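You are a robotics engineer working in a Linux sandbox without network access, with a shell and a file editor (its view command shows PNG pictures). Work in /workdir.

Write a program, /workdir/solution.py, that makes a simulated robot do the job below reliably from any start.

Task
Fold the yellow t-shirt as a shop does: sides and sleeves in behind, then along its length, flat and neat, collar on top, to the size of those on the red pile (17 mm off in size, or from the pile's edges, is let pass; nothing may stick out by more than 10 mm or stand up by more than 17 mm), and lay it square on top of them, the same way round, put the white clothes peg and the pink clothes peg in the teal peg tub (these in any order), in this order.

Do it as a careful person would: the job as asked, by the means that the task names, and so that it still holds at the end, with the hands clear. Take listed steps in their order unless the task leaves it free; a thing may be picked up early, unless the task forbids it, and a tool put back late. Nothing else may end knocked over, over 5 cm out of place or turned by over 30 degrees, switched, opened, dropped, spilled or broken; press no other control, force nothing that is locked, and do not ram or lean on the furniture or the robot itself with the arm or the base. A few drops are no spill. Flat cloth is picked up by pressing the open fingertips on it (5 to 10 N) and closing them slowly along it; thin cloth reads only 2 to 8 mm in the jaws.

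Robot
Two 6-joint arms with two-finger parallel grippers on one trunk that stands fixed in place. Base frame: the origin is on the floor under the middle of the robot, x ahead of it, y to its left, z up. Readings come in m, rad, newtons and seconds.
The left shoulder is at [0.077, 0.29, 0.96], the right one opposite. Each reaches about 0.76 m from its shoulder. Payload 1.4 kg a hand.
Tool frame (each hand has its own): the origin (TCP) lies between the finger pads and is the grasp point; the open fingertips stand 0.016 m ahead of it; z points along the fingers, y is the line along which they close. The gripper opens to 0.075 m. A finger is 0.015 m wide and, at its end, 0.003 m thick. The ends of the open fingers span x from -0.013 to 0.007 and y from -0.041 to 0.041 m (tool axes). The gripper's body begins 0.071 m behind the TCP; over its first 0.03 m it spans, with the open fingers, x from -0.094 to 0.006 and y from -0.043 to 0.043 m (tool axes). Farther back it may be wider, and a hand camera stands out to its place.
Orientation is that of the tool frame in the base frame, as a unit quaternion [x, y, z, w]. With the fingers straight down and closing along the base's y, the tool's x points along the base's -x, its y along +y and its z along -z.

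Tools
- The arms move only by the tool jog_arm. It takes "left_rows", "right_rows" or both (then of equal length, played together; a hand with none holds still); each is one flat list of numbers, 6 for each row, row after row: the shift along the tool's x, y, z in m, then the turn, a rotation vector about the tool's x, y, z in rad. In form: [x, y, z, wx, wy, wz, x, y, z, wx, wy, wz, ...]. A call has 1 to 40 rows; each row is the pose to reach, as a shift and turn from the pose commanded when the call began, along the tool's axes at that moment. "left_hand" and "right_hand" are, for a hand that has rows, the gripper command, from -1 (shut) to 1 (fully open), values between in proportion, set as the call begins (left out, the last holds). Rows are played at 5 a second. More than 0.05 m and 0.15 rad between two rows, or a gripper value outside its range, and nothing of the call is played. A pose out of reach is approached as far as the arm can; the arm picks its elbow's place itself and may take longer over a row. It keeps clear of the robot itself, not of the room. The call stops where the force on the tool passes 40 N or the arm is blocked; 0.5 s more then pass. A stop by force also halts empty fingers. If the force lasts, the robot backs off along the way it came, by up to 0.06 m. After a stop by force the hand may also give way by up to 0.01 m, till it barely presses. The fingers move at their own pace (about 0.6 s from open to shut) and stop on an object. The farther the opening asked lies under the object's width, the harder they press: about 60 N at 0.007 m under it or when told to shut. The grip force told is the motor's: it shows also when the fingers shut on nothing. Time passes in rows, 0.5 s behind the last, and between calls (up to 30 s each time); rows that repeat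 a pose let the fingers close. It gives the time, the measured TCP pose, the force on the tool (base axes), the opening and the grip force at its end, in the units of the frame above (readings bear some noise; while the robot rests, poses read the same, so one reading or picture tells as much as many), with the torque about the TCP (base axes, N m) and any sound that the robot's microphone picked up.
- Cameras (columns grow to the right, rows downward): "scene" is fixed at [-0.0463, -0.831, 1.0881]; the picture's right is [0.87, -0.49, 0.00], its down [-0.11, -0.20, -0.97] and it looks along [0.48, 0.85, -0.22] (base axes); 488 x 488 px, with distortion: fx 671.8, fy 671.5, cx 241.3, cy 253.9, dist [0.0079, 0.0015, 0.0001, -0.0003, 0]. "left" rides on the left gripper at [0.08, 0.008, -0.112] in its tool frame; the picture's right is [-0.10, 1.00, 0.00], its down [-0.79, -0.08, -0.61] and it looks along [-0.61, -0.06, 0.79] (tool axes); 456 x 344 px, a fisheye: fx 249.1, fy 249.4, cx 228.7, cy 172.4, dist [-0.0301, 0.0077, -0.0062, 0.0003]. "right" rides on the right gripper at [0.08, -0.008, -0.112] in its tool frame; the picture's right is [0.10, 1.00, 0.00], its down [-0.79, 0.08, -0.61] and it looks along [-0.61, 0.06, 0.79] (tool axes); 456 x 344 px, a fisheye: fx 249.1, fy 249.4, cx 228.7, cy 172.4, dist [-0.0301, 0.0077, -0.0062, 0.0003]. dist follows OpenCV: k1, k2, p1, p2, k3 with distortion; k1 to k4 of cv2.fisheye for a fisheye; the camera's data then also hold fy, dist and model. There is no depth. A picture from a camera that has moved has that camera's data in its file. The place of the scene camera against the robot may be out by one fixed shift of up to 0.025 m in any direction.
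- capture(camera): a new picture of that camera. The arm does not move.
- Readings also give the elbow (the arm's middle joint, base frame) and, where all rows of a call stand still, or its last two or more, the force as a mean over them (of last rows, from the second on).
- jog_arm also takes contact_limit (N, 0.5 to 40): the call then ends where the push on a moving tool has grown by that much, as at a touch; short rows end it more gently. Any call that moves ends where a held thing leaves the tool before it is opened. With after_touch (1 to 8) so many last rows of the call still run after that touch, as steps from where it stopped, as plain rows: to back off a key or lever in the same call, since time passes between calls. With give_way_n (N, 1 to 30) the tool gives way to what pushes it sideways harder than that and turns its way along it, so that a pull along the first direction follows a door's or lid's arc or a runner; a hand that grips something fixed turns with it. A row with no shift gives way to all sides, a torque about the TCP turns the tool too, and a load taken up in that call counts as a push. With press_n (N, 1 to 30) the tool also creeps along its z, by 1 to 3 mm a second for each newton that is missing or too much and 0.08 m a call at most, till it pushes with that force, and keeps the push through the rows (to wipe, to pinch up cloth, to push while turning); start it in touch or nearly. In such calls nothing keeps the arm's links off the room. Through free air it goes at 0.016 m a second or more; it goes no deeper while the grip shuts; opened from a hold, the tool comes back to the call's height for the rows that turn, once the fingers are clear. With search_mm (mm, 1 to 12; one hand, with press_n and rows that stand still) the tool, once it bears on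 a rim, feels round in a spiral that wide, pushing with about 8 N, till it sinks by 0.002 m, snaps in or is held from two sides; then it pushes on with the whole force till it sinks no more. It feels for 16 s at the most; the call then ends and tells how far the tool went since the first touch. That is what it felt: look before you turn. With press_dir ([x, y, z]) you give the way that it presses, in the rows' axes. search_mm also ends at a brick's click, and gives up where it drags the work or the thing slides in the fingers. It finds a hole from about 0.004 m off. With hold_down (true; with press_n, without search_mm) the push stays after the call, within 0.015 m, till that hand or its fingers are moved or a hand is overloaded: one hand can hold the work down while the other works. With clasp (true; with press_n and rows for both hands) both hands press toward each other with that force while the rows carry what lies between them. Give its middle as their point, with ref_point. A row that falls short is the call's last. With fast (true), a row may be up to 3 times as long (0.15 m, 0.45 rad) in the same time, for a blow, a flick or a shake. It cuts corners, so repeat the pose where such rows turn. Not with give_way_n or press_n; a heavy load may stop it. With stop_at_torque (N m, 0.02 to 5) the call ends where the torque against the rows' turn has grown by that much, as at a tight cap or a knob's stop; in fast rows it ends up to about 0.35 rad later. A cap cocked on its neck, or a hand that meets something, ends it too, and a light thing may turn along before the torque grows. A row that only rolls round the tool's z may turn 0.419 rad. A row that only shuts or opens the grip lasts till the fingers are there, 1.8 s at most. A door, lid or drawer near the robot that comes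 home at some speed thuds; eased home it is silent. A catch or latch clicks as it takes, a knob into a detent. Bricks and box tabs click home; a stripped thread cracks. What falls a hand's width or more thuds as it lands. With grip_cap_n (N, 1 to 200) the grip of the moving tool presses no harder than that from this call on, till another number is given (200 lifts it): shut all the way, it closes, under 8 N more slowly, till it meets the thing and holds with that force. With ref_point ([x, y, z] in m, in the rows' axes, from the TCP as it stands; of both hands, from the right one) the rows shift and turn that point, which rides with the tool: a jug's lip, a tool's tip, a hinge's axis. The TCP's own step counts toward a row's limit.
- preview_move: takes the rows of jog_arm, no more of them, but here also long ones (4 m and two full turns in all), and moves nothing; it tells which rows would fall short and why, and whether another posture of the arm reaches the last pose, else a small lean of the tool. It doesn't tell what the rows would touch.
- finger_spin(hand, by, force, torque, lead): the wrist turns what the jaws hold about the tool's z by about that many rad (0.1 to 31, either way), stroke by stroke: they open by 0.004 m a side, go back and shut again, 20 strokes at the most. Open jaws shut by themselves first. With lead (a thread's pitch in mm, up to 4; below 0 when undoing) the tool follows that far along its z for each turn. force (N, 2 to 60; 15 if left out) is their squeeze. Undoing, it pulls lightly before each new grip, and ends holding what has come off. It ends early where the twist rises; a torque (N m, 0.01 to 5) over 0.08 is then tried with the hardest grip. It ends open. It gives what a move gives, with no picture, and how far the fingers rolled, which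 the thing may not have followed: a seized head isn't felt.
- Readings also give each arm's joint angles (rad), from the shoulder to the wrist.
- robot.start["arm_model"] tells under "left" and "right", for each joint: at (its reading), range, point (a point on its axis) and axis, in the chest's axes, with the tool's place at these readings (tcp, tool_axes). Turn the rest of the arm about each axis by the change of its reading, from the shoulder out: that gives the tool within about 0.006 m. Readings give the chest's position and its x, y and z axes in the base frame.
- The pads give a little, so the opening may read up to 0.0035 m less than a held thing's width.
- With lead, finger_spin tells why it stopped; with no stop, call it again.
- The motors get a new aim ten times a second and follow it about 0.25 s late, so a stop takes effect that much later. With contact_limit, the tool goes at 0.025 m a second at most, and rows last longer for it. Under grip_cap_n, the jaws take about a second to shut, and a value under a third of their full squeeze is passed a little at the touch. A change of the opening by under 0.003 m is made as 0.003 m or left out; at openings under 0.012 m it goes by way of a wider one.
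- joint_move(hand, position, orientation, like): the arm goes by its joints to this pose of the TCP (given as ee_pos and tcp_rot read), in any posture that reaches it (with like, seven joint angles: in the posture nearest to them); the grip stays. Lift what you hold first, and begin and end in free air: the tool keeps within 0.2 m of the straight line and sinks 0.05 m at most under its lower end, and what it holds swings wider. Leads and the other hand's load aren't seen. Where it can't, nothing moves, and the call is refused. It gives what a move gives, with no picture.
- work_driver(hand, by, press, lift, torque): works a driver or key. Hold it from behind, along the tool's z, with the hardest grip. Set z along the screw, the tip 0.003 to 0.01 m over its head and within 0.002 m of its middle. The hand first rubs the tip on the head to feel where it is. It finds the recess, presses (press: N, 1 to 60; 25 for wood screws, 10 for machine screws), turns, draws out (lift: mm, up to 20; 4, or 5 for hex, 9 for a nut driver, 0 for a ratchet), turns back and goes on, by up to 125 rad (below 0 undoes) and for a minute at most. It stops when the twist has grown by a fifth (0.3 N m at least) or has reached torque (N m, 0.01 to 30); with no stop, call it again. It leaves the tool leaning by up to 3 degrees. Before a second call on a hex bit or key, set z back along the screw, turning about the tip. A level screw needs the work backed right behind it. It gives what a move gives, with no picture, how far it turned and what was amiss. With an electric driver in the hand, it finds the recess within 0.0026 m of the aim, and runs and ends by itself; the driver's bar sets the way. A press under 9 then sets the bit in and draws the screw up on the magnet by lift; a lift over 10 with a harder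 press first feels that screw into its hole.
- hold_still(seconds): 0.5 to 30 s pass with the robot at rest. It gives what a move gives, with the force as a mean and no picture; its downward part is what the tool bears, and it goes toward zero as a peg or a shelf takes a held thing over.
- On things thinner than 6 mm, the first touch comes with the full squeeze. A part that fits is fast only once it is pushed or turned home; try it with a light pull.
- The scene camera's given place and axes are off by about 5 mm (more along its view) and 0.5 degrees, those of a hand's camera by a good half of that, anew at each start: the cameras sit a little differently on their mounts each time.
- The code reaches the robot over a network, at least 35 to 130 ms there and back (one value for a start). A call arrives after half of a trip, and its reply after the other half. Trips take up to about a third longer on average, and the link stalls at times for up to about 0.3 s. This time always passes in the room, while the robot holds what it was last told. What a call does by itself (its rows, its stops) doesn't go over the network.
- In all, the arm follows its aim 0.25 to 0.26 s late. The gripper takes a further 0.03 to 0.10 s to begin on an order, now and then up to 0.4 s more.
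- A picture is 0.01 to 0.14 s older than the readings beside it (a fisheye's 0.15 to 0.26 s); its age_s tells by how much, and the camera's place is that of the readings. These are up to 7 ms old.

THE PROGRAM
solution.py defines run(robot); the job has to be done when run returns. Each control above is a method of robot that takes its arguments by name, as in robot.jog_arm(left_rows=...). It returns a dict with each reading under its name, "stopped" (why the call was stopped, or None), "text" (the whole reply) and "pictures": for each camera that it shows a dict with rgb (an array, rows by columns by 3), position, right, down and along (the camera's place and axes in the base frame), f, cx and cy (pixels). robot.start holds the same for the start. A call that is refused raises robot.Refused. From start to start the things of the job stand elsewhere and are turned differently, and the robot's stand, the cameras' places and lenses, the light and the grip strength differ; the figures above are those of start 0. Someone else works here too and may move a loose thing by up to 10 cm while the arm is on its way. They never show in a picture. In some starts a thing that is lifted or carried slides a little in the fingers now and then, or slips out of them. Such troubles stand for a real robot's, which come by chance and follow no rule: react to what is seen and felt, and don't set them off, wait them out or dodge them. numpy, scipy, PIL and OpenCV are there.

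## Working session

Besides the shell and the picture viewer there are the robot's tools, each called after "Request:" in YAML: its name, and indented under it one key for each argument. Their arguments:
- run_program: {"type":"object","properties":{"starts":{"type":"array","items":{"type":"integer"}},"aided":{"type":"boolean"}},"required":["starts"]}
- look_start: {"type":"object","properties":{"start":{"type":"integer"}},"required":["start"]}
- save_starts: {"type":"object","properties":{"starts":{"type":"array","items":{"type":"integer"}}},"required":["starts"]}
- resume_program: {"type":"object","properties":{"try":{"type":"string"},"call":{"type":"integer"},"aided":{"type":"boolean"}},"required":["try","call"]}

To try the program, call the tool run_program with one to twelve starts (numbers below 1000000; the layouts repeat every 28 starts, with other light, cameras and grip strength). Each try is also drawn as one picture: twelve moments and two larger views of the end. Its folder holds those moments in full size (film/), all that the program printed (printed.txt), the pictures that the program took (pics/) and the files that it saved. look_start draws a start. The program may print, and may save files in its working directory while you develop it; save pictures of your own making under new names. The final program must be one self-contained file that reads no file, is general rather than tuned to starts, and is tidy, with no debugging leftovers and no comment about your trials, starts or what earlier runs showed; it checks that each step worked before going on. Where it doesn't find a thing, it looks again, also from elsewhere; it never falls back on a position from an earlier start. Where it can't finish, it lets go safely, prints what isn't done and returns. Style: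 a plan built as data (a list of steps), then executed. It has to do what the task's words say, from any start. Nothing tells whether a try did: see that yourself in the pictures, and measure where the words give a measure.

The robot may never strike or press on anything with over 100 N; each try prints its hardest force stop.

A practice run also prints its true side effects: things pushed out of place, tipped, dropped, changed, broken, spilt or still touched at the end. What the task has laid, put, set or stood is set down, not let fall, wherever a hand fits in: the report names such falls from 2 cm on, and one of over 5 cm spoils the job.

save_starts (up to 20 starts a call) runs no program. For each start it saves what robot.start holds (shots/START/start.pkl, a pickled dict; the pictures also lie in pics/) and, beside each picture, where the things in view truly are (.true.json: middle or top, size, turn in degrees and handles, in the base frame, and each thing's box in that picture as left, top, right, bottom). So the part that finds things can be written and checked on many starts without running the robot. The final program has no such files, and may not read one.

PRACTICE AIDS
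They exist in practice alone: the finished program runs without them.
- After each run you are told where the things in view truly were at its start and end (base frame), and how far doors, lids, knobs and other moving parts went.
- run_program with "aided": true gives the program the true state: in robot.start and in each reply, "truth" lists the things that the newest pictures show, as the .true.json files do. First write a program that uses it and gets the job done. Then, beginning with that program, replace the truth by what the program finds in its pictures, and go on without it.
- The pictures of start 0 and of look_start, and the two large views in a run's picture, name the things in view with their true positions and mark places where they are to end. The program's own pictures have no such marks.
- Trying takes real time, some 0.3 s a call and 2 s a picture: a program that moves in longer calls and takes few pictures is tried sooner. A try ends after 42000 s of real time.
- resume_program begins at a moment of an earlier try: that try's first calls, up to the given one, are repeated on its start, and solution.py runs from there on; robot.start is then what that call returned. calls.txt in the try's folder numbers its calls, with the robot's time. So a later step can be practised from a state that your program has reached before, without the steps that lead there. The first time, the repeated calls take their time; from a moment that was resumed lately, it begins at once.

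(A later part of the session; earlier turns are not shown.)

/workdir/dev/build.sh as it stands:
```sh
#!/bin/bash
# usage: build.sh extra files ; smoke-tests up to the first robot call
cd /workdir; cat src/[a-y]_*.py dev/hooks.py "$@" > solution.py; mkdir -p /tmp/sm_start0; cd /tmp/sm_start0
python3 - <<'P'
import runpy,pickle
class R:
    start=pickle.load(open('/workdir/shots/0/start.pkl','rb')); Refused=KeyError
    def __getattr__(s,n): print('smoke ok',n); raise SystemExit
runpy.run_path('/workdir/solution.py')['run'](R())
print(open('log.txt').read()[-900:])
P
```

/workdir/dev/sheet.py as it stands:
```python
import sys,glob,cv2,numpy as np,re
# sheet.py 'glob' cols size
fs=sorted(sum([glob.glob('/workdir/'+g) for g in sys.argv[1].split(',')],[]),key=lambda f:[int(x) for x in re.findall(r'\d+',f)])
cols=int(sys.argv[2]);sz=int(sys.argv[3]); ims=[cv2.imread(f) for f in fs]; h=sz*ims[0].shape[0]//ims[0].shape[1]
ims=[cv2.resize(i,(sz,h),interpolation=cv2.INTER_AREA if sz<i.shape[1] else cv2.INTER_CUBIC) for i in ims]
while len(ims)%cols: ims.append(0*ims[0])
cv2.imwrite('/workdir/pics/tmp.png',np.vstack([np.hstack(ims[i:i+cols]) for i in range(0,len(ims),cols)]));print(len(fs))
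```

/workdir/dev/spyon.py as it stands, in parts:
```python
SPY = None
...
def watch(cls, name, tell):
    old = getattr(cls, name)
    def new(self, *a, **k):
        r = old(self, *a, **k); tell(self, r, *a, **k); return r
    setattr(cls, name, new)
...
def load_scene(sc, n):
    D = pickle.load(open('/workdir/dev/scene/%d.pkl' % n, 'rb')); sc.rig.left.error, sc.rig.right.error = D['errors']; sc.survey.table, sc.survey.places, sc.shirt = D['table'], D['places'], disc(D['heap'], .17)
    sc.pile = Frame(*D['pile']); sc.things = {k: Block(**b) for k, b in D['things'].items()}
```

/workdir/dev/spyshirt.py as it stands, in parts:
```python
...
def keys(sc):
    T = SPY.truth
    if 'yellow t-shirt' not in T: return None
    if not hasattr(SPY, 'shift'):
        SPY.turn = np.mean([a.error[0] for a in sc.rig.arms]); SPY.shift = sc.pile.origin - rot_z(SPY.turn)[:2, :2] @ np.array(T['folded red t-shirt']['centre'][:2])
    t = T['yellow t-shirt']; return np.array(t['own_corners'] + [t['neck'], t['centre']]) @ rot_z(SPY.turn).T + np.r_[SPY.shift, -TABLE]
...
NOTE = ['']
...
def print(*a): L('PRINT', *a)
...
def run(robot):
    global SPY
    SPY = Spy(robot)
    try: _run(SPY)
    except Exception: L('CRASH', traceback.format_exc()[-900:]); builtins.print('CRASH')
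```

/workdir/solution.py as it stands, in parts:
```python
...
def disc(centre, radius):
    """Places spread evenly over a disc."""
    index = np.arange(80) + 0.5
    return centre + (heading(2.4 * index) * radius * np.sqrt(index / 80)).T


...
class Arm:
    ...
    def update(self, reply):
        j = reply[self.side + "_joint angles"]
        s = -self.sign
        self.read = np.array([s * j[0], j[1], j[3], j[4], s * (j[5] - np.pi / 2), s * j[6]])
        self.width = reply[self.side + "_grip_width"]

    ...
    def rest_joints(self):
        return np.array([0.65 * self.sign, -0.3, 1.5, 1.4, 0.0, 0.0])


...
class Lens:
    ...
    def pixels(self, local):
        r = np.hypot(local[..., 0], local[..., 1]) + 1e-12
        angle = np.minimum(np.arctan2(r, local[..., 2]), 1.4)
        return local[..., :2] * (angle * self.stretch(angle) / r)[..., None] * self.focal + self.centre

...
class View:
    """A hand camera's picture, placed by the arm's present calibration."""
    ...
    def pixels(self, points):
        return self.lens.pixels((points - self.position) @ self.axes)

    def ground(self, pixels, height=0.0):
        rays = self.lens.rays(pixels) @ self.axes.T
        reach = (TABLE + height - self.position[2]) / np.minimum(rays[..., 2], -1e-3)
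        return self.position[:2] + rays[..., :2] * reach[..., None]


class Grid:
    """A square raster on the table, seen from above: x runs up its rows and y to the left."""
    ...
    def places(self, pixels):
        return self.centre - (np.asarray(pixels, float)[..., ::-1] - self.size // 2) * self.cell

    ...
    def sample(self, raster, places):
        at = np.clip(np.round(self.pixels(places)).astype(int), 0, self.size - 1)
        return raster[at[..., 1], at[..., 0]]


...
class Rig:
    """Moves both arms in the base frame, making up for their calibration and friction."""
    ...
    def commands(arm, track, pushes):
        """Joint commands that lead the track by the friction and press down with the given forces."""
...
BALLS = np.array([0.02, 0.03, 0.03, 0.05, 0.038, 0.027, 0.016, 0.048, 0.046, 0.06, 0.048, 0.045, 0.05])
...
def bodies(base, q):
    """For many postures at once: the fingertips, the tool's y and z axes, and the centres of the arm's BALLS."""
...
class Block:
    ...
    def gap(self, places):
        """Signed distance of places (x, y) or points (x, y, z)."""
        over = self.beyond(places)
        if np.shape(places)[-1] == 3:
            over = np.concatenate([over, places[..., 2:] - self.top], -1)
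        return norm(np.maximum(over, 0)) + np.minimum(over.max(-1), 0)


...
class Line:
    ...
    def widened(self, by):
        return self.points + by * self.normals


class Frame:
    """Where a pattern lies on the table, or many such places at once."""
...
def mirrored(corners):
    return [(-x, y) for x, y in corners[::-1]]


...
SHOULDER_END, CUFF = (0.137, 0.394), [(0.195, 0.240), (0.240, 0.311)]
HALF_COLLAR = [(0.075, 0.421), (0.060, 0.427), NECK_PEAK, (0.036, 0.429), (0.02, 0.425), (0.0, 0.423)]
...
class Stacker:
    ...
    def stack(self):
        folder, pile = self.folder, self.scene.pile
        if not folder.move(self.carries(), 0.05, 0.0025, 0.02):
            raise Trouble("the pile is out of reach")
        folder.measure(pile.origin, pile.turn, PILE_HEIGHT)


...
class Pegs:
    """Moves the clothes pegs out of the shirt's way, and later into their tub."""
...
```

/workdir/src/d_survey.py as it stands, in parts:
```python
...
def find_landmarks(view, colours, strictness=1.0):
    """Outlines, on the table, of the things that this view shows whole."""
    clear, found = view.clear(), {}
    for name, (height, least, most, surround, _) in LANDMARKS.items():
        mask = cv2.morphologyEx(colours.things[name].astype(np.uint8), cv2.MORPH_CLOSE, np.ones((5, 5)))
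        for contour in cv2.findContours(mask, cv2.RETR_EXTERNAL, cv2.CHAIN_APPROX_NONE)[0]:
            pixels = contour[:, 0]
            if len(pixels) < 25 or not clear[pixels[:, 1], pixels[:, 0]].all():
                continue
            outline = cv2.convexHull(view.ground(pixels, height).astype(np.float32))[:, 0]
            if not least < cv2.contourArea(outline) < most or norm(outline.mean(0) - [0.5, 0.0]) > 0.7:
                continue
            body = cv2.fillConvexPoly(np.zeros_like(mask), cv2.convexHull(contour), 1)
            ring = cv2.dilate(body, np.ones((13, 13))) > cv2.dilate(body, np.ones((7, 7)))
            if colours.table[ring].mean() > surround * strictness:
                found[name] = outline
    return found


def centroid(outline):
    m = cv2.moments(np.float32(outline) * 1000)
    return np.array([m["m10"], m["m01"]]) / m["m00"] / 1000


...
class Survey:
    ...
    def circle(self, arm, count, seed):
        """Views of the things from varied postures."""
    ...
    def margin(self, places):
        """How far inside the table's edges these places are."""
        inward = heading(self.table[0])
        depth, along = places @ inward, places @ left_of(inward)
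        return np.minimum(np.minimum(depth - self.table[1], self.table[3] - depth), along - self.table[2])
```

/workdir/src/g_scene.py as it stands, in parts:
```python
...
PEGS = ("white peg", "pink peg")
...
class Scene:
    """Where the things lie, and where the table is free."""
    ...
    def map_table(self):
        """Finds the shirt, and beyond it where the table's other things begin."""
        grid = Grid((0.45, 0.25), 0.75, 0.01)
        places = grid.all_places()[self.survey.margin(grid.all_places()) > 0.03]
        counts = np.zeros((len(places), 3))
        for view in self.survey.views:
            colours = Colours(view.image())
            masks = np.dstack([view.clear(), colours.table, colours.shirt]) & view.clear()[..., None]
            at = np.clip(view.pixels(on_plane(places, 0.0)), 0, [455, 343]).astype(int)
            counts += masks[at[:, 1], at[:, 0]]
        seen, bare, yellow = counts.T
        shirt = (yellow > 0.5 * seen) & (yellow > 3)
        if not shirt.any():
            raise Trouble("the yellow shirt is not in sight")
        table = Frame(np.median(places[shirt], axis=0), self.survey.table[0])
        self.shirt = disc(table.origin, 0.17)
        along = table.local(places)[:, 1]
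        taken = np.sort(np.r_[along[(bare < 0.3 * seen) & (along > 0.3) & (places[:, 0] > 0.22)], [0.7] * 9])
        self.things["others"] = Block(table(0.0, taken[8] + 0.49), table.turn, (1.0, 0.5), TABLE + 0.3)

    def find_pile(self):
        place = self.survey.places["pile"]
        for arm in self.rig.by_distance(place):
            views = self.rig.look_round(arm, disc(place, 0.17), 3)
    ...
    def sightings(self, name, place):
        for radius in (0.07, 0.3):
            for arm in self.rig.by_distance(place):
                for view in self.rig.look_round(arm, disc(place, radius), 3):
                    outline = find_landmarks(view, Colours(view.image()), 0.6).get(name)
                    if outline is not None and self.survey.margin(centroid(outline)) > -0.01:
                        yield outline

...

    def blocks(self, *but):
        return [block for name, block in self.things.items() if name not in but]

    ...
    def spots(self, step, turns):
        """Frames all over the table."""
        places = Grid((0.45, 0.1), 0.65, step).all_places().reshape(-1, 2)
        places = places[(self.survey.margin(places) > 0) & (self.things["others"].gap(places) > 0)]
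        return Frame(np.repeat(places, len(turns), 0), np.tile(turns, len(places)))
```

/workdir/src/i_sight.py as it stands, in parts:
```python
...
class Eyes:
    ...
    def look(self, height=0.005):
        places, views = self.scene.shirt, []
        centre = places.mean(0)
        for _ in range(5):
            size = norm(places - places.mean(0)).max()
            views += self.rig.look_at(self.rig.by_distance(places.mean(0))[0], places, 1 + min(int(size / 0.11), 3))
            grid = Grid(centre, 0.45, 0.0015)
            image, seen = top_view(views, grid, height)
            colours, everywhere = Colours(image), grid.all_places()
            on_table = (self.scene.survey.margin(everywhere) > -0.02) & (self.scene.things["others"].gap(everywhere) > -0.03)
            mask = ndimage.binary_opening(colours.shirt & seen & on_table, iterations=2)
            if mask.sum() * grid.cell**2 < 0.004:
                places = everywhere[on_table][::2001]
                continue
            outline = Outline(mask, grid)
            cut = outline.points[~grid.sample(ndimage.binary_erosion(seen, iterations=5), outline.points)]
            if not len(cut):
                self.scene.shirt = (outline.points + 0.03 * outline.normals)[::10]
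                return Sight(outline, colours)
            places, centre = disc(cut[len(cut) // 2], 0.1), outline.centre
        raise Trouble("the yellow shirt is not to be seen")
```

Request:
run_program:
  starts: [0,29,3,32,8,40,19,48,21,52,25,54]
  aided: true

```text
start 0: the program ran to its end; ended at 154 s after 129 calls; force stops 0; side effects: none; picture: runs/030_start0/film.png
truly, at the start (base frame, m): yellow t-shirt middle [0.548, 0.274, 0.766], its own corners (two of the hem, then the upper outer ends) [[0.567, 0.274, 0.741], [0.516, 0.317, 0.741], [0.483, 0.344, 0.745], [0.635, 0.227, 0.741]], the middle of its top edge [0.51, 0.383, 0.741], 24% lying open; white clothes peg middle [0.462, 0.08, 0.748], turned -107.0 degrees; teal peg tub top [0.381, -0.232, 0.744], turned -80.0 degrees; pink clothes peg middle [0.395, -0.083, 0.748], turned -3.0 degrees; teal peg tub middle [0.381, -0.232, 0.76], turned -80.0 degrees; folded red t-shirt middle [0.592, -0.113, 0.771], turned -83.0 degrees; folded red t-shirt middle [0.592, -0.105, 0.75], turned -85.0 degrees
truly, at the end (base frame, m): yellow t-shirt middle [0.548, 0.274, 0.766], its own corners (two of the hem, then the upper outer ends) [[0.567, 0.274, 0.741], [0.516, 0.317, 0.741], [0.483, 0.344, 0.745], [0.635, 0.227, 0.741]], the middle of its top edge [0.51, 0.383, 0.741], 24% lying open; white clothes peg middle [0.629, -0.271, 0.748], turned 152.0 degrees; teal peg tub top [0.381, -0.232, 0.744], turned -80.0 degrees; pink clothes peg middle [0.527, -0.278, 0.748], turned 37.0 degrees; teal peg tub middle [0.381, -0.232, 0.76], turned -80.0 degrees
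truly, parts that move: top dark chest of drawers dark drawer slides from 0 (shut) to 313 (open) mm: 0 at the start, 0 to 0 on the way, 0 at the end
CRASH

start 29: the program ran to its end; ended at 163 s after 129 calls; force stops 0; side effects: none; picture: runs/030_start29/film.png
truly, at the start (base frame, m): yellow t-shirt middle [0.54, 0.334, 0.766], its own corners (two of the hem, then the upper outer ends) [[0.558, 0.327, 0.741], [0.524, 0.385, 0.741], [0.503, 0.421, 0.745], [0.606, 0.26, 0.741]], the middle of its top edge [0.541, 0.449, 0.741], 24% lying open; white clothes peg middle [0.339, 0.044, 0.748], turned 112.0 degrees; teal peg tub top [0.342, -0.218, 0.744], turned -83.0 degrees; pink clothes peg middle [0.394, -0.064, 0.748], turned 43.0 degrees; teal peg tub middle [0.342, -0.218, 0.76], turned -83.0 degrees
truly, at the end (base frame, m): yellow t-shirt middle [0.54, 0.334, 0.766], its own corners (two of the hem, then the upper outer ends) [[0.558, 0.327, 0.741], [0.524, 0.385, 0.741], [0.503, 0.421, 0.745], [0.606, 0.26, 0.741]], the middle of its top edge [0.541, 0.449, 0.741], 24% lying open; white clothes peg middle [0.45, -0.216, 0.748], turned 138.0 degrees; teal peg tub top [0.342, -0.218, 0.744], turned -83.0 degrees; pink clothes peg middle [0.547, -0.232, 0.748], turned -55.0 degrees; folded red t-shirt middle [0.611, -0.091, 0.771], turned -105.0 degrees; folded red t-shirt middle [0.609, -0.088, 0.75], turned -108.0 degrees
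truly, parts that move: top dark chest of drawers dark drawer slides from 0 (shut) to 313 (open) mm: 0 at the start, 0 to 0 on the way, 0 at the end
CRASH

start 3: the program ran to its end; ended at 157 s after 133 calls; force stops 0; side effects: none; picture: runs/030_start3/film.png
truly, at the start (base frame, m): yellow t-shirt middle [0.596, 0.038, 0.766], its own corners (two of the hem, then the upper outer ends) [[0.612, 0.028, 0.741], [0.588, 0.091, 0.741], [0.572, 0.13, 0.745], [0.649, -0.045, 0.741]], the middle of its top edge [0.614, 0.151, 0.741], 24% lying open; white clothes peg middle [0.333, -0.132, 0.748], turned 33.0 degrees; teal peg tub top [0.374, -0.352, 0.744], turned -104.0 degrees; pink clothes peg middle [0.379, -0.244, 0.748], turned 145.0 degrees; teal peg tub middle [0.374, -0.352, 0.76], turned -104.0 degrees; folded red t-shirt middle [0.599, -0.29, 0.771], turned -81.0 degrees; folded red t-shirt middle [0.598, -0.281, 0.75], turned -84.0 degrees
truly, at the end (base frame, m): yellow t-shirt middle [0.596, 0.038, 0.766], its own corners (two of the hem, then the upper outer ends) [[0.612, 0.028, 0.741], [0.588, 0.091, 0.741], [0.572, 0.13, 0.745], [0.649, -0.045, 0.741]], the middle of its top edge [0.614, 0.151, 0.741], 24% lying open; white clothes peg middle [0.452, -0.438, 0.748], turned 18.0 degrees; teal peg tub top [0.374, -0.352, 0.744], turned -104.0 degrees; pink clothes peg middle [0.592, -0.443, 0.748], turned 148.0 degrees; folded red t-shirt middle [0.599, -0.29, 0.771], turned -81.0 degrees; folded red t-shirt middle [0.598, -0.281, 0.75], turned -84.0 degrees; teal peg tub middle [0.374, -0.352, 0.76], turned -104.0 degrees
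truly, parts that move: top dark chest of drawers dark drawer slides from 0 (shut) to 313 (open) mm: 0 at the start, 0 to 0 on the way, 0 at the end
CRASH

start 32: the program ran to its end; ended at 158 s after 129 calls; force stops 0; side effects: none; picture: runs/030_start32/film.png
truly, at the start (base frame, m): yellow t-shirt middle [0.471, 0.214, 0.766], its own corners (two of the hem, then the upper outer ends) [[0.49, 0.211, 0.741], [0.446, 0.262, 0.741], [0.418, 0.293, 0.745], [0.549, 0.154, 0.741]], the middle of its top edge [0.45, 0.328, 0.741], 24% lying open; white clothes peg middle [0.412, 0.062, 0.748], turned -171.0 degrees; teal peg tub top [0.358, -0.208, 0.744], turned -90.0 degrees; pink clothes peg middle [0.349, -0.091, 0.748], turned -65.0 degrees; teal peg tub middle [0.358, -0.208, 0.76], turned -90.0 degrees; folded red t-shirt middle [0.608, -0.126, 0.771], turned -90.0 degrees; folded red t-shirt middle [0.606, -0.123, 0.75], turned -93.0 degrees
truly, at the end (base frame, m): yellow t-shirt middle [0.471, 0.214, 0.766], its own corners (two of the hem, then the upper outer ends) [[0.49, 0.211, 0.741], [0.446, 0.262, 0.741], [0.418, 0.293, 0.745], [0.549, 0.154, 0.741]], the middle of its top edge [0.45, 0.328, 0.741], 24% lying open; white clothes peg middle [0.45, -0.245, 0.748], turned 149.0 degrees; teal peg tub top [0.358, -0.208, 0.744], turned -90.0 degrees; pink clothes peg middle [0.445, -0.174, 0.748], turned -57.0 degrees; folded red t-shirt middle [0.608, -0.126, 0.771], turned -90.0 degrees; folded red t-shirt middle [0.606, -0.123, 0.75], turned -93.0 degrees
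truly, parts that move: top dark chest of drawers dark drawer slides from 0 (shut) to 313 (open) mm: 0 at the start, 0 to 0 on the way, 0 at the end
CRASH

start 8: the program ran to its end; ended at 170 s after 131 calls; force stops 0; side effects: none; picture: runs/030_start8/film.png
truly, at the start (base frame, m): yellow t-shirt middle [0.507, 0.295, 0.766], its own corners (two of the hem, then the upper outer ends) [[0.521, 0.283, 0.741], [0.511, 0.349, 0.741], [0.504, 0.39, 0.745], [0.541, 0.203, 0.741]], the middle of its top edge [0.549, 0.402, 0.741], 24% lying open; white clothes peg middle [0.318, 0.006, 0.748], turned -90.0 degrees; teal peg tub top [0.337, -0.217, 0.744], turned -102.0 degrees; pink clothes peg middle [0.44, 0.005, 0.748], turned -2.0 degrees; teal peg tub middle [0.337, -0.217, 0.76], turned -102.0 degrees; folded red t-shirt middle [0.567, -0.151, 0.771], turned -90.0 degrees; folded red t-shirt middle [0.565, -0.149, 0.75], turned -93.0 degrees
truly, at the end (base frame, m): yellow t-shirt middle [0.507, 0.295, 0.766], its own corners (two of the hem, then the upper outer ends) [[0.521, 0.283, 0.741], [0.511, 0.349, 0.741], [0.504, 0.39, 0.745], [0.541, 0.203, 0.741]], the middle of its top edge [0.549, 0.402, 0.741], 24% lying open; white clothes peg middle [0.405, -0.254, 0.748], turned 147.0 degrees; teal peg tub top [0.337, -0.217, 0.744], turned -102.0 degrees; pink clothes peg middle [0.398, -0.14, 0.748], turned -68.0 degrees
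truly, parts that move: top dark chest of drawers dark drawer slides from 0 (shut) to 313 (open) mm: 0 at the start, 0 to 0 on the way, 0 at the end
CRASH

start 40: the program ran to its end; ended at 179 s after 139 calls; force stops 0; side effects: none; picture: runs/030_start40/film.png
truly, at the start (base frame, m): yellow t-shirt middle [0.492, 0.261, 0.766], its own corners (two of the hem, then the upper outer ends) [[0.511, 0.261, 0.741], [0.46, 0.304, 0.741], [0.427, 0.33, 0.745], [0.579, 0.214, 0.741]], the middle of its top edge [0.453, 0.369, 0.741], 24% lying open; white clothes peg middle [0.396, 0.067, 0.748], turned 21.0 degrees; teal peg tub top [0.37, -0.201, 0.744], turned -126.0 degrees; pink clothes peg middle [0.365, -0.018, 0.748], turned -23.0 degrees; teal peg tub middle [0.37, -0.201, 0.76], turned -126.0 degrees; folded red t-shirt middle [0.626, -0.048, 0.771], turned -96.0 degrees; folded red t-shirt middle [0.624, -0.05, 0.75], turned -99.0 degrees
truly, at the end (base frame, m): yellow t-shirt middle [0.492, 0.261, 0.766], its own corners (two of the hem, then the upper outer ends) [[0.511, 0.261, 0.741], [0.46, 0.304, 0.741], [0.427, 0.33, 0.745], [0.579, 0.214, 0.741]], the middle of its top edge [0.453, 0.369, 0.741], 24% lying open; white clothes peg middle [0.581, -0.219, 0.748], turned 35.0 degrees; teal peg tub top [0.37, -0.201, 0.744], turned -126.0 degrees; pink clothes peg middle [0.491, -0.2, 0.748], turned -75.0 degrees; folded red t-shirt middle [0.626, -0.048, 0.771], turned -96.0 degrees; folded red t-shirt middle [0.624, -0.05, 0.75], turned -99.0 degrees
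truly, parts that move: top dark chest of drawers dark drawer slides from 0 (shut) to 313 (open) mm: 0 at the start, 0 to 0 on the way, 0 at the end
CRASH

start 19: the program ran to its end; ended at 156 s after 125 calls; force stops 0; side effects: none; picture: runs/030_start19/film.png
truly, at the start (base frame, m): yellow t-shirt middle [0.507, 0.124, 0.766], its own corners (two of the hem, then the upper outer ends) [[0.524, 0.114, 0.741], [0.5, 0.177, 0.741], [0.484, 0.216, 0.745], [0.56, 0.04, 0.741]], the middle of its top edge [0.526, 0.237, 0.741], 24% lying open; white clothes peg middle [0.449, -0.034, 0.748], turned -68.0 degrees; teal peg tub top [0.391, -0.316, 0.744], turned -99.0 degrees; pink clothes peg middle [0.413, -0.115, 0.748], turned -11.0 degrees; teal peg tub middle [0.391, -0.316, 0.76], turned -99.0 degrees
truly, at the end (base frame, m): yellow t-shirt middle [0.507, 0.124, 0.766], its own corners (two of the hem, then the upper outer ends) [[0.524, 0.114, 0.741], [0.5, 0.177, 0.741], [0.484, 0.216, 0.745], [0.56, 0.04, 0.741]], the middle of its top edge [0.526, 0.237, 0.741], 24% lying open; white clothes peg middle [0.47, -0.352, 0.748], turned -134.0 degrees; teal peg tub top [0.391, -0.316, 0.744], turned -99.0 degrees; pink clothes peg middle [0.659, -0.35, 0.748], turned -10.0 degrees; folded red t-shirt middle [0.614, -0.225, 0.771], turned -67.0 degrees; folded red t-shirt middle [0.611, -0.223, 0.75], turned -69.0 degrees; teal peg tub middle [0.391, -0.316, 0.76], turned -99.0 degrees
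truly, parts that move: top dark chest of drawers dark drawer slides from 0 (shut) to 313 (open) mm: 0 at the start, 0 to 0 on the way, 0 at the end
CRASH

start 48: the program ran to its end; ended at 142 s after 116 calls; force stops 0; side effects: none; picture: runs/030_start48/film.png
truly, at the start (base frame, m): yellow t-shirt middle [0.534, 0.133, 0.766], its own corners (two of the hem, then the upper outer ends) [[0.553, 0.13, 0.741], [0.506, 0.179, 0.741], [0.477, 0.209, 0.745], [0.615, 0.076, 0.741]], the middle of its top edge [0.507, 0.245, 0.741], 24% lying open; white clothes peg middle [0.283, -0.176, 0.748], turned 86.0 degrees; teal peg tub top [0.327, -0.292, 0.744], turned 103.0 degrees; pink clothes peg middle [0.372, -0.088, 0.748], turned -104.0 degrees; teal peg tub middle [0.327, -0.292, 0.76], turned 103.0 degrees; folded red t-shirt middle [0.58, -0.114, 0.771], turned -61.0 degrees; folded red t-shirt middle [0.576, -0.116, 0.75], turned -64.0 degrees
truly, at the end (base frame, m): yellow t-shirt middle [0.534, 0.133, 0.766], its own corners (two of the hem, then the upper outer ends) [[0.553, 0.13, 0.741], [0.506, 0.179, 0.741], [0.477, 0.209, 0.745], [0.615, 0.076, 0.741]], the middle of its top edge [0.507, 0.245, 0.741], 24% lying open; white clothes peg middle [0.283, -0.176, 0.748], turned 86.0 degrees; teal peg tub top [0.327, -0.292, 0.744], turned 103.0 degrees; pink clothes peg middle [0.592, -0.317, 0.748], turned -145.0 degrees; folded red t-shirt middle [0.58, -0.114, 0.771], turned -61.0 degrees; folded red t-shirt middle [0.576, -0.116, 0.75], turned -64.0 degrees; teal peg tub middle [0.327, -0.292, 0.76], turned 103.0 degrees
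truly, parts that move: top dark chest of drawers dark drawer slides from 0 (shut) to 313 (open) mm: 0 at the start, 0 to 0 on the way, 0 at the end
CRASH

start 21: the program ran to its end; ended at 139 s after 116 calls; force stops 0; side effects: none; picture: runs/030_start21/film.png
truly, at the start (base frame, m): yellow t-shirt middle [0.456, 0.114, 0.766], its own corners (two of the hem, then the upper outer ends) [[0.471, 0.102, 0.741], [0.458, 0.168, 0.741], [0.45, 0.209, 0.745], [0.494, 0.023, 0.741]], the middle of its top edge [0.495, 0.223, 0.741], 24% lying open; white clothes peg middle [0.365, -0.126, 0.748], turned -116.0 degrees; teal peg tub top [0.35, -0.314, 0.744], turned -94.0 degrees; pink clothes peg middle [0.339, -0.209, 0.748], turned 16.0 degrees; teal peg tub middle [0.35, -0.314, 0.76], turned -94.0 degrees; folded red t-shirt middle [0.566, -0.133, 0.771], turned -61.0 degrees; folded red t-shirt middle [0.563, -0.135, 0.75], turned -63.0 degrees
truly, at the end (base frame, m): yellow t-shirt middle [0.456, 0.114, 0.766], its own corners (two of the hem, then the upper outer ends) [[0.471, 0.102, 0.741], [0.458, 0.168, 0.741], [0.45, 0.209, 0.745], [0.494, 0.023, 0.741]], the middle of its top edge [0.495, 0.223, 0.741], 24% lying open; white clothes peg middle [0.623, -0.314, 0.748], turned 144.0 degrees; teal peg tub top [0.35, -0.314, 0.744], turned -94.0 degrees; pink clothes peg middle [0.339, -0.209, 0.748], turned 16.0 degrees; folded red t-shirt middle [0.566, -0.133, 0.771], turned -61.0 degrees; folded red t-shirt middle [0.563, -0.135, 0.75], turned -63.0 degrees; teal peg tub middle [0.35, -0.314, 0.76], turned -94.0 degrees
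truly, parts that move: top dark chest of drawers dark drawer slides from 0 (shut) to 313 (open) mm: 0 at the start, 0 to 0 on the way, 0 at the end
CRASH

start 52: the program ran to its end; ended at 151 s after 125 calls; force stops 0; side effects: none; picture: runs/030_start52/film.png
truly, at the start (base frame, m): yellow t-shirt middle [0.603, 0.07, 0.766], its own corners (two of the hem, then the upper outer ends) [[0.622, 0.071, 0.741], [0.568, 0.11, 0.741], [0.533, 0.134, 0.745], [0.693, 0.029, 0.741]], the middle of its top edge [0.556, 0.175, 0.741], 24% lying open; white clothes peg middle [0.494, -0.101, 0.748], turned -68.0 degrees; teal peg tub top [0.454, -0.288, 0.744], turned -66.0 degrees; pink clothes peg middle [0.418, -0.145, 0.748], turned 150.0 degrees; teal peg tub middle [0.454, -0.288, 0.76], turned -66.0 degrees; folded red t-shirt middle [0.678, -0.182, 0.771], turned -100.0 degrees; folded red t-shirt middle [0.676, -0.183, 0.75], turned -103.0 degrees
truly, at the end (base frame, m): yellow t-shirt middle [0.603, 0.07, 0.766], its own corners (two of the hem, then the upper outer ends) [[0.622, 0.071, 0.741], [0.568, 0.11, 0.741], [0.533, 0.134, 0.745], [0.693, 0.029, 0.741]], the middle of its top edge [0.556, 0.175, 0.741], 24% lying open; white clothes peg middle [0.581, -0.367, 0.748], turned -142.0 degrees; teal peg tub top [0.454, -0.288, 0.744], turned -66.0 degrees; pink clothes peg middle [0.374, -0.377, 0.748], turned 56.0 degrees; folded red t-shirt middle [0.678, -0.182, 0.771], turned -100.0 degrees; folded red t-shirt middle [0.676, -0.183, 0.75], turned -103.0 degrees; teal peg tub middle [0.454, -0.288, 0.76], turned -66.0 degrees
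CRASH

start 25: the program ran to its end; ended at 146 s after 120 calls; force stops 0; side effects: none; picture: runs/030_start25/film.png
truly, at the start (base frame, m): yellow t-shirt middle [0.54, 0.303, 0.766], its own corners (two of the hem, then the upper outer ends) [[0.555, 0.291, 0.741], [0.54, 0.356, 0.741], [0.529, 0.397, 0.745], [0.582, 0.213, 0.741]], the middle of its top edge [0.573, 0.413, 0.741], 24% lying open; white clothes peg middle [0.323, 0.061, 0.748], turned 61.0 degrees; teal peg tub top [0.387, -0.203, 0.744], turned -97.0 degrees; pink clothes peg middle [0.355, -0.1, 0.748], turned 172.0 degrees; teal peg tub middle [0.387, -0.203, 0.76], turned -97.0 degrees; folded red t-shirt middle [0.592, -0.079, 0.771], turned -84.0 degrees; folded red t-shirt middle [0.593, -0.072, 0.75], turned -87.0 degrees
truly, at the end (base frame, m): yellow t-shirt middle [0.54, 0.303, 0.766], its own corners (two of the hem, then the upper outer ends) [[0.555, 0.291, 0.741], [0.54, 0.356, 0.741], [0.529, 0.397, 0.745], [0.582, 0.213, 0.741]], the middle of its top edge [0.573, 0.413, 0.741], 24% lying open; white clothes peg middle [0.621, -0.237, 0.748], turned 36.0 degrees; teal peg tub top [0.387, -0.203, 0.744], turned -97.0 degrees; pink clothes peg middle [0.355, -0.1, 0.748], turned 172.0 degrees; folded red t-shirt middle [0.592, -0.079, 0.771], turned -84.0 degrees; folded red t-shirt middle [0.593, -0.072, 0.75], turned -87.0 degrees
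truly, parts that move: top dark chest of drawers dark drawer slides from 0 (shut) to 313 (open) mm: 0 at the start, 0 to 0 on the way, 0 at the end
CRASH

start 54: the program ran to its end; ended at 137 s after 119 calls; force stops 0; side effects: none; picture: runs/030_start54/film.png
truly, at the start (base frame, m): yellow t-shirt middle [0.621, 0.062, 0.766], its own corners (two of the hem, then the upper outer ends) [[0.64, 0.064, 0.741], [0.585, 0.101, 0.741], [0.55, 0.125, 0.745], [0.712, 0.024, 0.741]], the middle of its top edge [0.572, 0.166, 0.741], 24% lying open; white clothes peg middle [0.368, -0.093, 0.748], turned 87.0 degrees; teal peg tub top [0.43, -0.31, 0.744], turned -90.0 degrees; pink clothes peg middle [0.438, -0.194, 0.748], turned -164.0 degrees; teal peg tub middle [0.43, -0.31, 0.76], turned -90.0 degrees; folded red t-shirt middle [0.644, -0.289, 0.771], turned -78.0 degrees; folded red t-shirt middle [0.644, -0.28, 0.75], turned -81.0 degrees
truly, at the end (base frame, m): yellow t-shirt middle [0.621, 0.062, 0.766], its own corners (two of the hem, then the upper outer ends) [[0.64, 0.064, 0.741], [0.585, 0.101, 0.741], [0.55, 0.125, 0.745], [0.712, 0.024, 0.741]], the middle of its top edge [0.572, 0.166, 0.741], 24% lying open; white clothes peg middle [0.36, -0.384, 0.748], turned 103.0 degrees; teal peg tub top [0.43, -0.31, 0.744], turned -90.0 degrees; pink clothes peg middle [0.438, -0.194, 0.748], turned -164.0 degrees; teal peg tub middle [0.43, -0.31, 0.76], turned -90.0 degrees; brass oil cup middle [0.42, 0.625, 0.758], turned 180.0 degrees
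```

```bash
cd /workdir; tail -n 8 runs/030_start0/log.txt | cut -c1-200; tail -n 5 runs/030_start54/log.txt | cut -c1-200
```

```text
  File "solution.py", line 1823, in keys
    t = T['yellow t-shirt']; return np.array(t['own_corners'] + [t['neck'], t['centre']]) @ rot_z(SPY.turn).T + np.r_[SPY.shift, -TABLE]
                                                                                            ~~~~~^^^^^^^^^^
  File "solution.py", line 37, in rot_z
    c, s = np.cos(a), np.sin(a)
           ~~~~~~^^^
TypeError: loop of ufunc does not support argument 0 of type function which has no callable cos method

[105|134|c118]   course l 48 24755 50.1
[105|134|c118]   course l 48 24796 50.1
[105|134|c118]   course l 47 28322 49.3
[105|134|c118] PRINT move the white peg aside: the white peg is out of reach
[107|137|c119] PRINT Not done: move the white peg aside, move the pink peg aside, spread the shirt, fold in the first side, fold in the second side, fold it along its length, bring it near the pile, l
```

```bash
cd /workdir && grep -v course runs/030_start54/log.txt | cut -c1-150; ls runs/030_start54/pics/*.png | tail -n 12 | head -4 > /tmp/l; python3 dev/sheet.py "$(paste -sd, /tmp/l)" 4 400
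```

```text
[1|0|c0] STEP find the things
[80|102|c92]   packet [0.179, 0.221] [0.632, -0.298] 4.8952
[81|104|c94]   at white peg [0.365, -0.102] 1.52
[83|106|c96]   at pink peg [0.435, -0.201] 0.27
[84|107|c98]   at tub [0.424, -0.316] -1.56
[84|107|c98] STEP move the white peg aside
[85|109|c100]   at white peg [0.365, -0.101] 1.52
[89|115|c103]   pinch True [18.6] [[-1.0, -3.0, -2.0]]
[92|118|c104]   follow True [18.6] [[-1.0, 2.0, 75.0]]
[94|120|c106]   follow True [18.6] [[-3.0, 3.0, -0.0]]
[104|134|c118]   at white peg [0.835, 0.539] 0.13
[105|134|c118] PRINT move the white peg aside: the white peg is out of reach
[107|137|c119] PRINT Not done: move the white peg aside, move the pink peg aside, spread the shirt, fold in the first side, fold in the second side, f
4
```

View /workdir/pics/tmp.png

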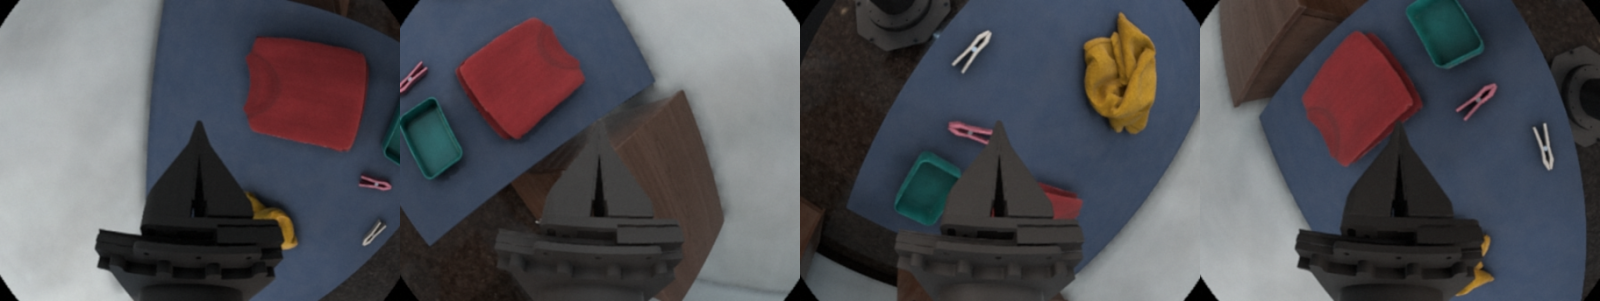

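```bash
cd /workdir && ls runs/030_start54/pics/*.png | tail -n 12 | xargs -n1 basename | tr '\n' ' '; ls runs/030_start54/pics/*.png | tail -n 6 | head -4 > /tmp/l; python3 dev/sheet.py "$(paste -sd, /tmp/l)" 4 400
```

```text
106_right.png 109_right.png 111_right.png 113_right.png 115_right.png 118_right.png 124_right.png 129_right.png 133_left.png 135_left.png 137_left.png 140_left.png 4
```

View /workdir/pics/tmp.png

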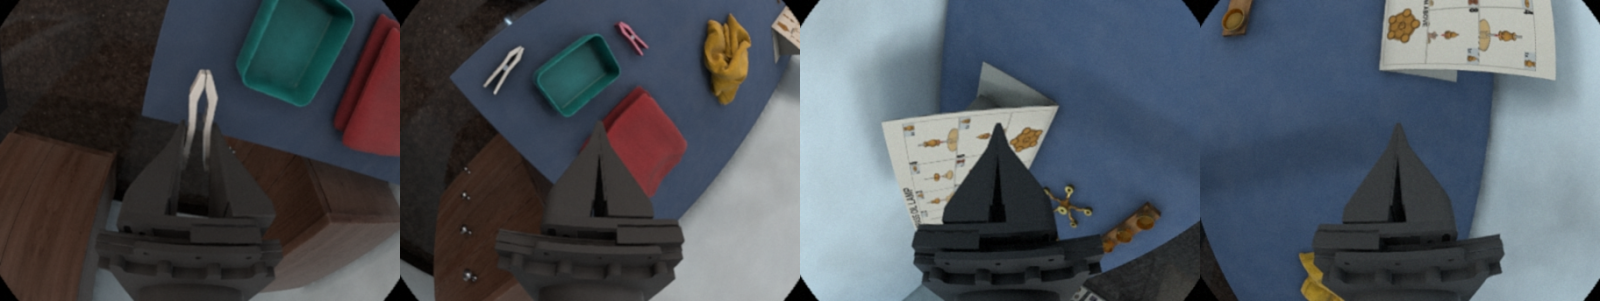

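```bash
cd /workdir && python3 - <<'E'
def sub(p,*pairs):
    s=open('/workdir/'+p).read()
    for a,b in zip(pairs[::2],pairs[1::2]):
        assert a in s,(p,a); s=s.replace(a,b)
    open('/workdir/'+p,'w').write(s)
open('/workdir/dev/ed.py','w').write('''def sub(p,*pairs):
    import glob
    p=glob.glob('/workdir/'+p+'*')[0]; s=open(p).read()
    for a,b in zip(pairs[::2],pairs[1::2]):
        if isinstance(a,tuple): i=s.index(a[0]); j=s.index(a[1],i) if a[1] else len(s); s=s[:i]+b+s[j:]
        else:
            assert a in s,(p,a); s=s.replace(a,b)
    open(p,'w').write(s)
''')
sub('src/d_survey.py',"for contour in cv2.findContours(mask, cv2.RETR_EXTERNAL, cv2.CHAIN_APPROX_NONE)[0]:","for contour in sorted(cv2.findContours(mask, cv2.RETR_EXTERNAL, cv2.CHAIN_APPROX_NONE)[0], key=len):")
sub('src/g_scene.py',"self.survey.margin(centroid(outline)) > -0.01","self.on_table(centroid(outline))",
"    def blocks(self","""    def on_table(self, places):
        return (self.survey.margin(places) > -0.02) & (self.things["others"].gap(places) > -0.02)

    def blocks(self""","places[(self.survey.margin(places) > 0) & (self.things[\"others\"].gap(places) > 0)]","places[self.on_table(places)]",
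"TABLE + 0.3)\n","""TABLE + 0.3)
        for arm, columns in self.rig.outlooks.items():
            clear = (self.things["others"].gap(bodies(arm.base, columns[0])[3]) - BALLS).min(1) > 0.02
            self.rig.outlooks[arm] = [column[clear] for column in columns]
""")
sub('src/i_sight.py','(self.scene.survey.margin(everywhere) > -0.02) & (self.scene.things["others"].gap(everywhere) > -0.03)','self.scene.on_table(everywhere)')
sub('dev/spyshirt.py',"not hasattr(SPY, 'shift')","'shift' not in vars(SPY)")
E
cat > dev/dry.py <<'E'
# whole solution.py (with hooks) against a fake robot with ideal cloth: python3 dev/dry.py layout [tail]
import os,sys,pickle
N=int(sys.argv[1]); os.makedirs('/tmp/dry_start%d'%N,exist_ok=True); os.chdir('/tmp/dry_start%d'%N)
exec(open('/workdir/solution.py').read())
class R: start=pickle.load(open('/workdir/shots/0/start.pkl','rb')); Refused=KeyError
def keep_scene(sc): pass
def play(s,tracks,jaws=None,push=0.,settle=0):
    for a,t in tracks.items(): a.aim=a.read=a.command=np.array(t[-1]); a.in_step=True; a.width=.0065; s.commands(a,t,np.broadcast_to(push,len(t)))
    return True
Rig.play=play
HALF=[(0,0),(.159,0),(.159,.258),*CUFF,(.21,.343),(.173,.373),SHOULDER_END]+HALF_COLLAR; FULL=np.array(HALF+mirrored(HALF)); W={}
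def explore(sc):
    load_scene(sc,N); W.update(P=cv2.convexHull(np.float32(disc(sc.shirt.mean(0),.1)))[:,0],up=None,sc=sc); [sc.things.pop(p,0) for p in PEGS]
    for a in sc.rig.arms: a.aim=a.rest_joints()
    SPY.truth={'yellow t-shirt':dict(own_corners=[[0,0,0]]*2+[[.4,.2,0]]*2,neck=[0,0,0],centre=[0,0,0],top_z=.75),'folded red t-shirt':dict(centre=[0,0,0],yaw=0)}
Scene.explore=explore
def clear_away(s,n): pass
Pegs.clear_away=Pegs.put_in_tub=clear_away; Scene.find_pile=lambda s: None
def snap(rig,arm):
    v=View(arm,None); g=Grid((.5,.2),.6,.001); im=np.zeros((g.size,g.size,3),np.uint8); im[:]=(70,90,125); cv2.fillPoly(im,[g.pixels(W['P']).round().astype(np.int32)],(180,140,30))
    if W['up'] is not None: cv2.circle(im,tuple(g.pixels(W['up']).astype(int)),25,(170,50,30),-1)
    v.rgb=g.sample(im,v.ground(np.stack(np.meshgrid(np.arange(456),np.arange(344)),-1),W.get('h',.005))); v.rgb[300:,170:290]=60; return v
Rig.snap=snap
watch(Lay,'ways',lambda s,r,g,f,*a: W.update(lay=s,f=f))
def laid(hands,r,course,*a):
    f,lay,w=W['f'],W['lay'],course.ways; n=NOTE[0]; RECT=np.array([(-.094,-.115),(.094,-.115),(.094,.115),(-.094,.115)]); mid=np.mean([x.places[-1,:2] for x in w],0)
    if n in('any','end'): W.update(P=f(lay.rim.widened(.01)))
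    elif n=='ends':
        g=Frame((0,0),f.turn+np.pi+.9); g=Frame(f(0,.5)-g(.159,0),g.turn); W.update(P=g(FULL[1:-4]))
    elif n=='side': W.update(P=f(FULL.clip(-1,[.15,1])),up=f(0,.283))
    elif n=='first_side': W.update(P=f(FULL.clip(-1,[.097,1])),up=None)
    elif n=='second_side': W.update(P=f(FULL.clip([-.09,-1],[.097,1])))
    else:
        g=Frame(mid+.075*f.up,f.turn+np.pi) if n=='length' else W['sc'].pile if n=='stack' else Frame(Frame(mid,w[0].closing[-1]-np.pi)(-.082,.015),w[0].closing[-1]-np.pi)
        W.update(P=g(RECT),up=g(0,-.04),h=.015+.042*(n=='stack'))
watch(Hands,'set_down',laid)
run(R); builtins.print(''.join(l[:170] for l in open('log.txt').readlines()[-int((sys.argv+[4])[2]):]))
E
bash dev/build.sh dev/spyon.py dev/spyshirt.py; python3 dev/dry.py 3 14
```

```text
smoke ok joint_move
[14|0|c0]   lay [0.35, -0.175] 4.32
[14|0|c0]   course l 40 79 0.4
[14|0|c0]   pinch True [6.5] [[-0.0, -0.0, -0.0]]
[14|0|c0]   follow True [6.5] [[-0.0, 0.0, -0.0]]
[14|0|c0] look 8 any 0.062 [0.464, 0.099]
[15|0|c0]   pose [0.504, -0.135] 6.14  [0.53, 0.0, 0.5, 0.35]
[15|0|c0]   end is h 0.5522
[15|0|c0]  try end [0.549, 0.273]
[16|0|c0]   lay [0.588, 0.35] 1.2
[16|0|c0]   course l 45 59 0.0
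[16|0|c0]   pinch True [6.5] [[-0.0, 0.0, -0.0]]
[16|0|c0]   follow True [6.5] [[-0.0, -0.0, -0.0]]
[16|0|c0] PRINT spread the shirt: the shirt could not be spread out
[16|0|c0] PRINT Not done: spread the shirt, fold in the first side, fold in the second side, fold it along its length, bring it near the pile, lay it on the pile, put the
```

```bash
cd /workdir && grep -E 'try|pose|course rl' /tmp/dry_start3/log.txt | head -n 22 | cut -c1-110
```

```text
[1|0|c0]   pose [0.612, -0.018] 0.94  [0.0, 0.18, 0.0, 0.19]
[1|0|c0]  try any [0.663, 0.085]
[3|0|c0]   pose [0.504, -0.135] 6.14  [0.53, 0.0, 0.5, 0.35]
[3|0|c0]  try end [0.549, 0.273]
[4|0|c0]   pose [0.671, 0.214] 2.52  [0.53, 0.49, 0.0, 0.35]
[4|0|c0]  try ends [0.419, -0.11] [0.576, 0.318]
[6|0|c0]   course rl 33 64 0.1
[7|0|c0]   pose [0.711, 0.532] 4.2  [0.0, 0.91, 0.0, 0.25]
[7|0|c0]  try side [0.983, 0.233] [0.651, 0.393]
[7|0|c0]  try side [0.985, 0.248] [0.651, 0.393]
[7|0|c0]  try side [0.983, 0.274] [0.651, 0.393]
[7|0|c0]  try end [0.871, 0.184]
[7|0|c0]  try any [0.653, 0.393]
[9|0|c0]   pose [0.504, -0.135] 6.14  [0.53, 0.0, 0.5, 0.35]
[9|0|c0]  try end [0.549, 0.273]
[10|0|c0]   pose [0.671, 0.214] 2.52  [0.53, 0.49, 0.0, 0.35]
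[10|0|c0]  try ends [0.419, -0.11] [0.576, 0.318]
[12|0|c0]   course rl 33 64 0.1
[13|0|c0]   pose [0.711, 0.532] 4.2  [0.0, 0.91, 0.0, 0.25]
[13|0|c0]  try side [0.983, 0.233] [0.651, 0.393]
[13|0|c0]  try side [0.985, 0.248] [0.651, 0.393]
[13|0|c0]  try side [0.983, 0.274] [0.651, 0.393]
```

```bash
cd /workdir && sed -i 's/f.turn+np.pi+.9/f.turn+np.pi-.9/' dev/dry.py; python3 dev/dry.py 3 9
```

```text
[13|0|c0] STEP lay it on the pile
[14|0|c0]   course lr 59 131 0.1
[14|0|c0]   pinch True [6.5, 6.5] [[-0.0, 0.0, -0.0], [0.0, 0.0, 0.0]]
[14|0|c0]   follow True [6.5, 6.5] [[-0.0, 0.0, 0.0], [0.0, -0.0, 0.0]]
[14|0|c0] look 10 stack 0.043 [0.605, -0.277]
[14|0|c0]   packet [0.189, 0.232] [0.606, -0.276] 4.8824
[14|0|c0] STEP put the white peg in the tub
[14|0|c0] STEP put the pink peg in the tub
[14|0|c0] PRINT Done.
```

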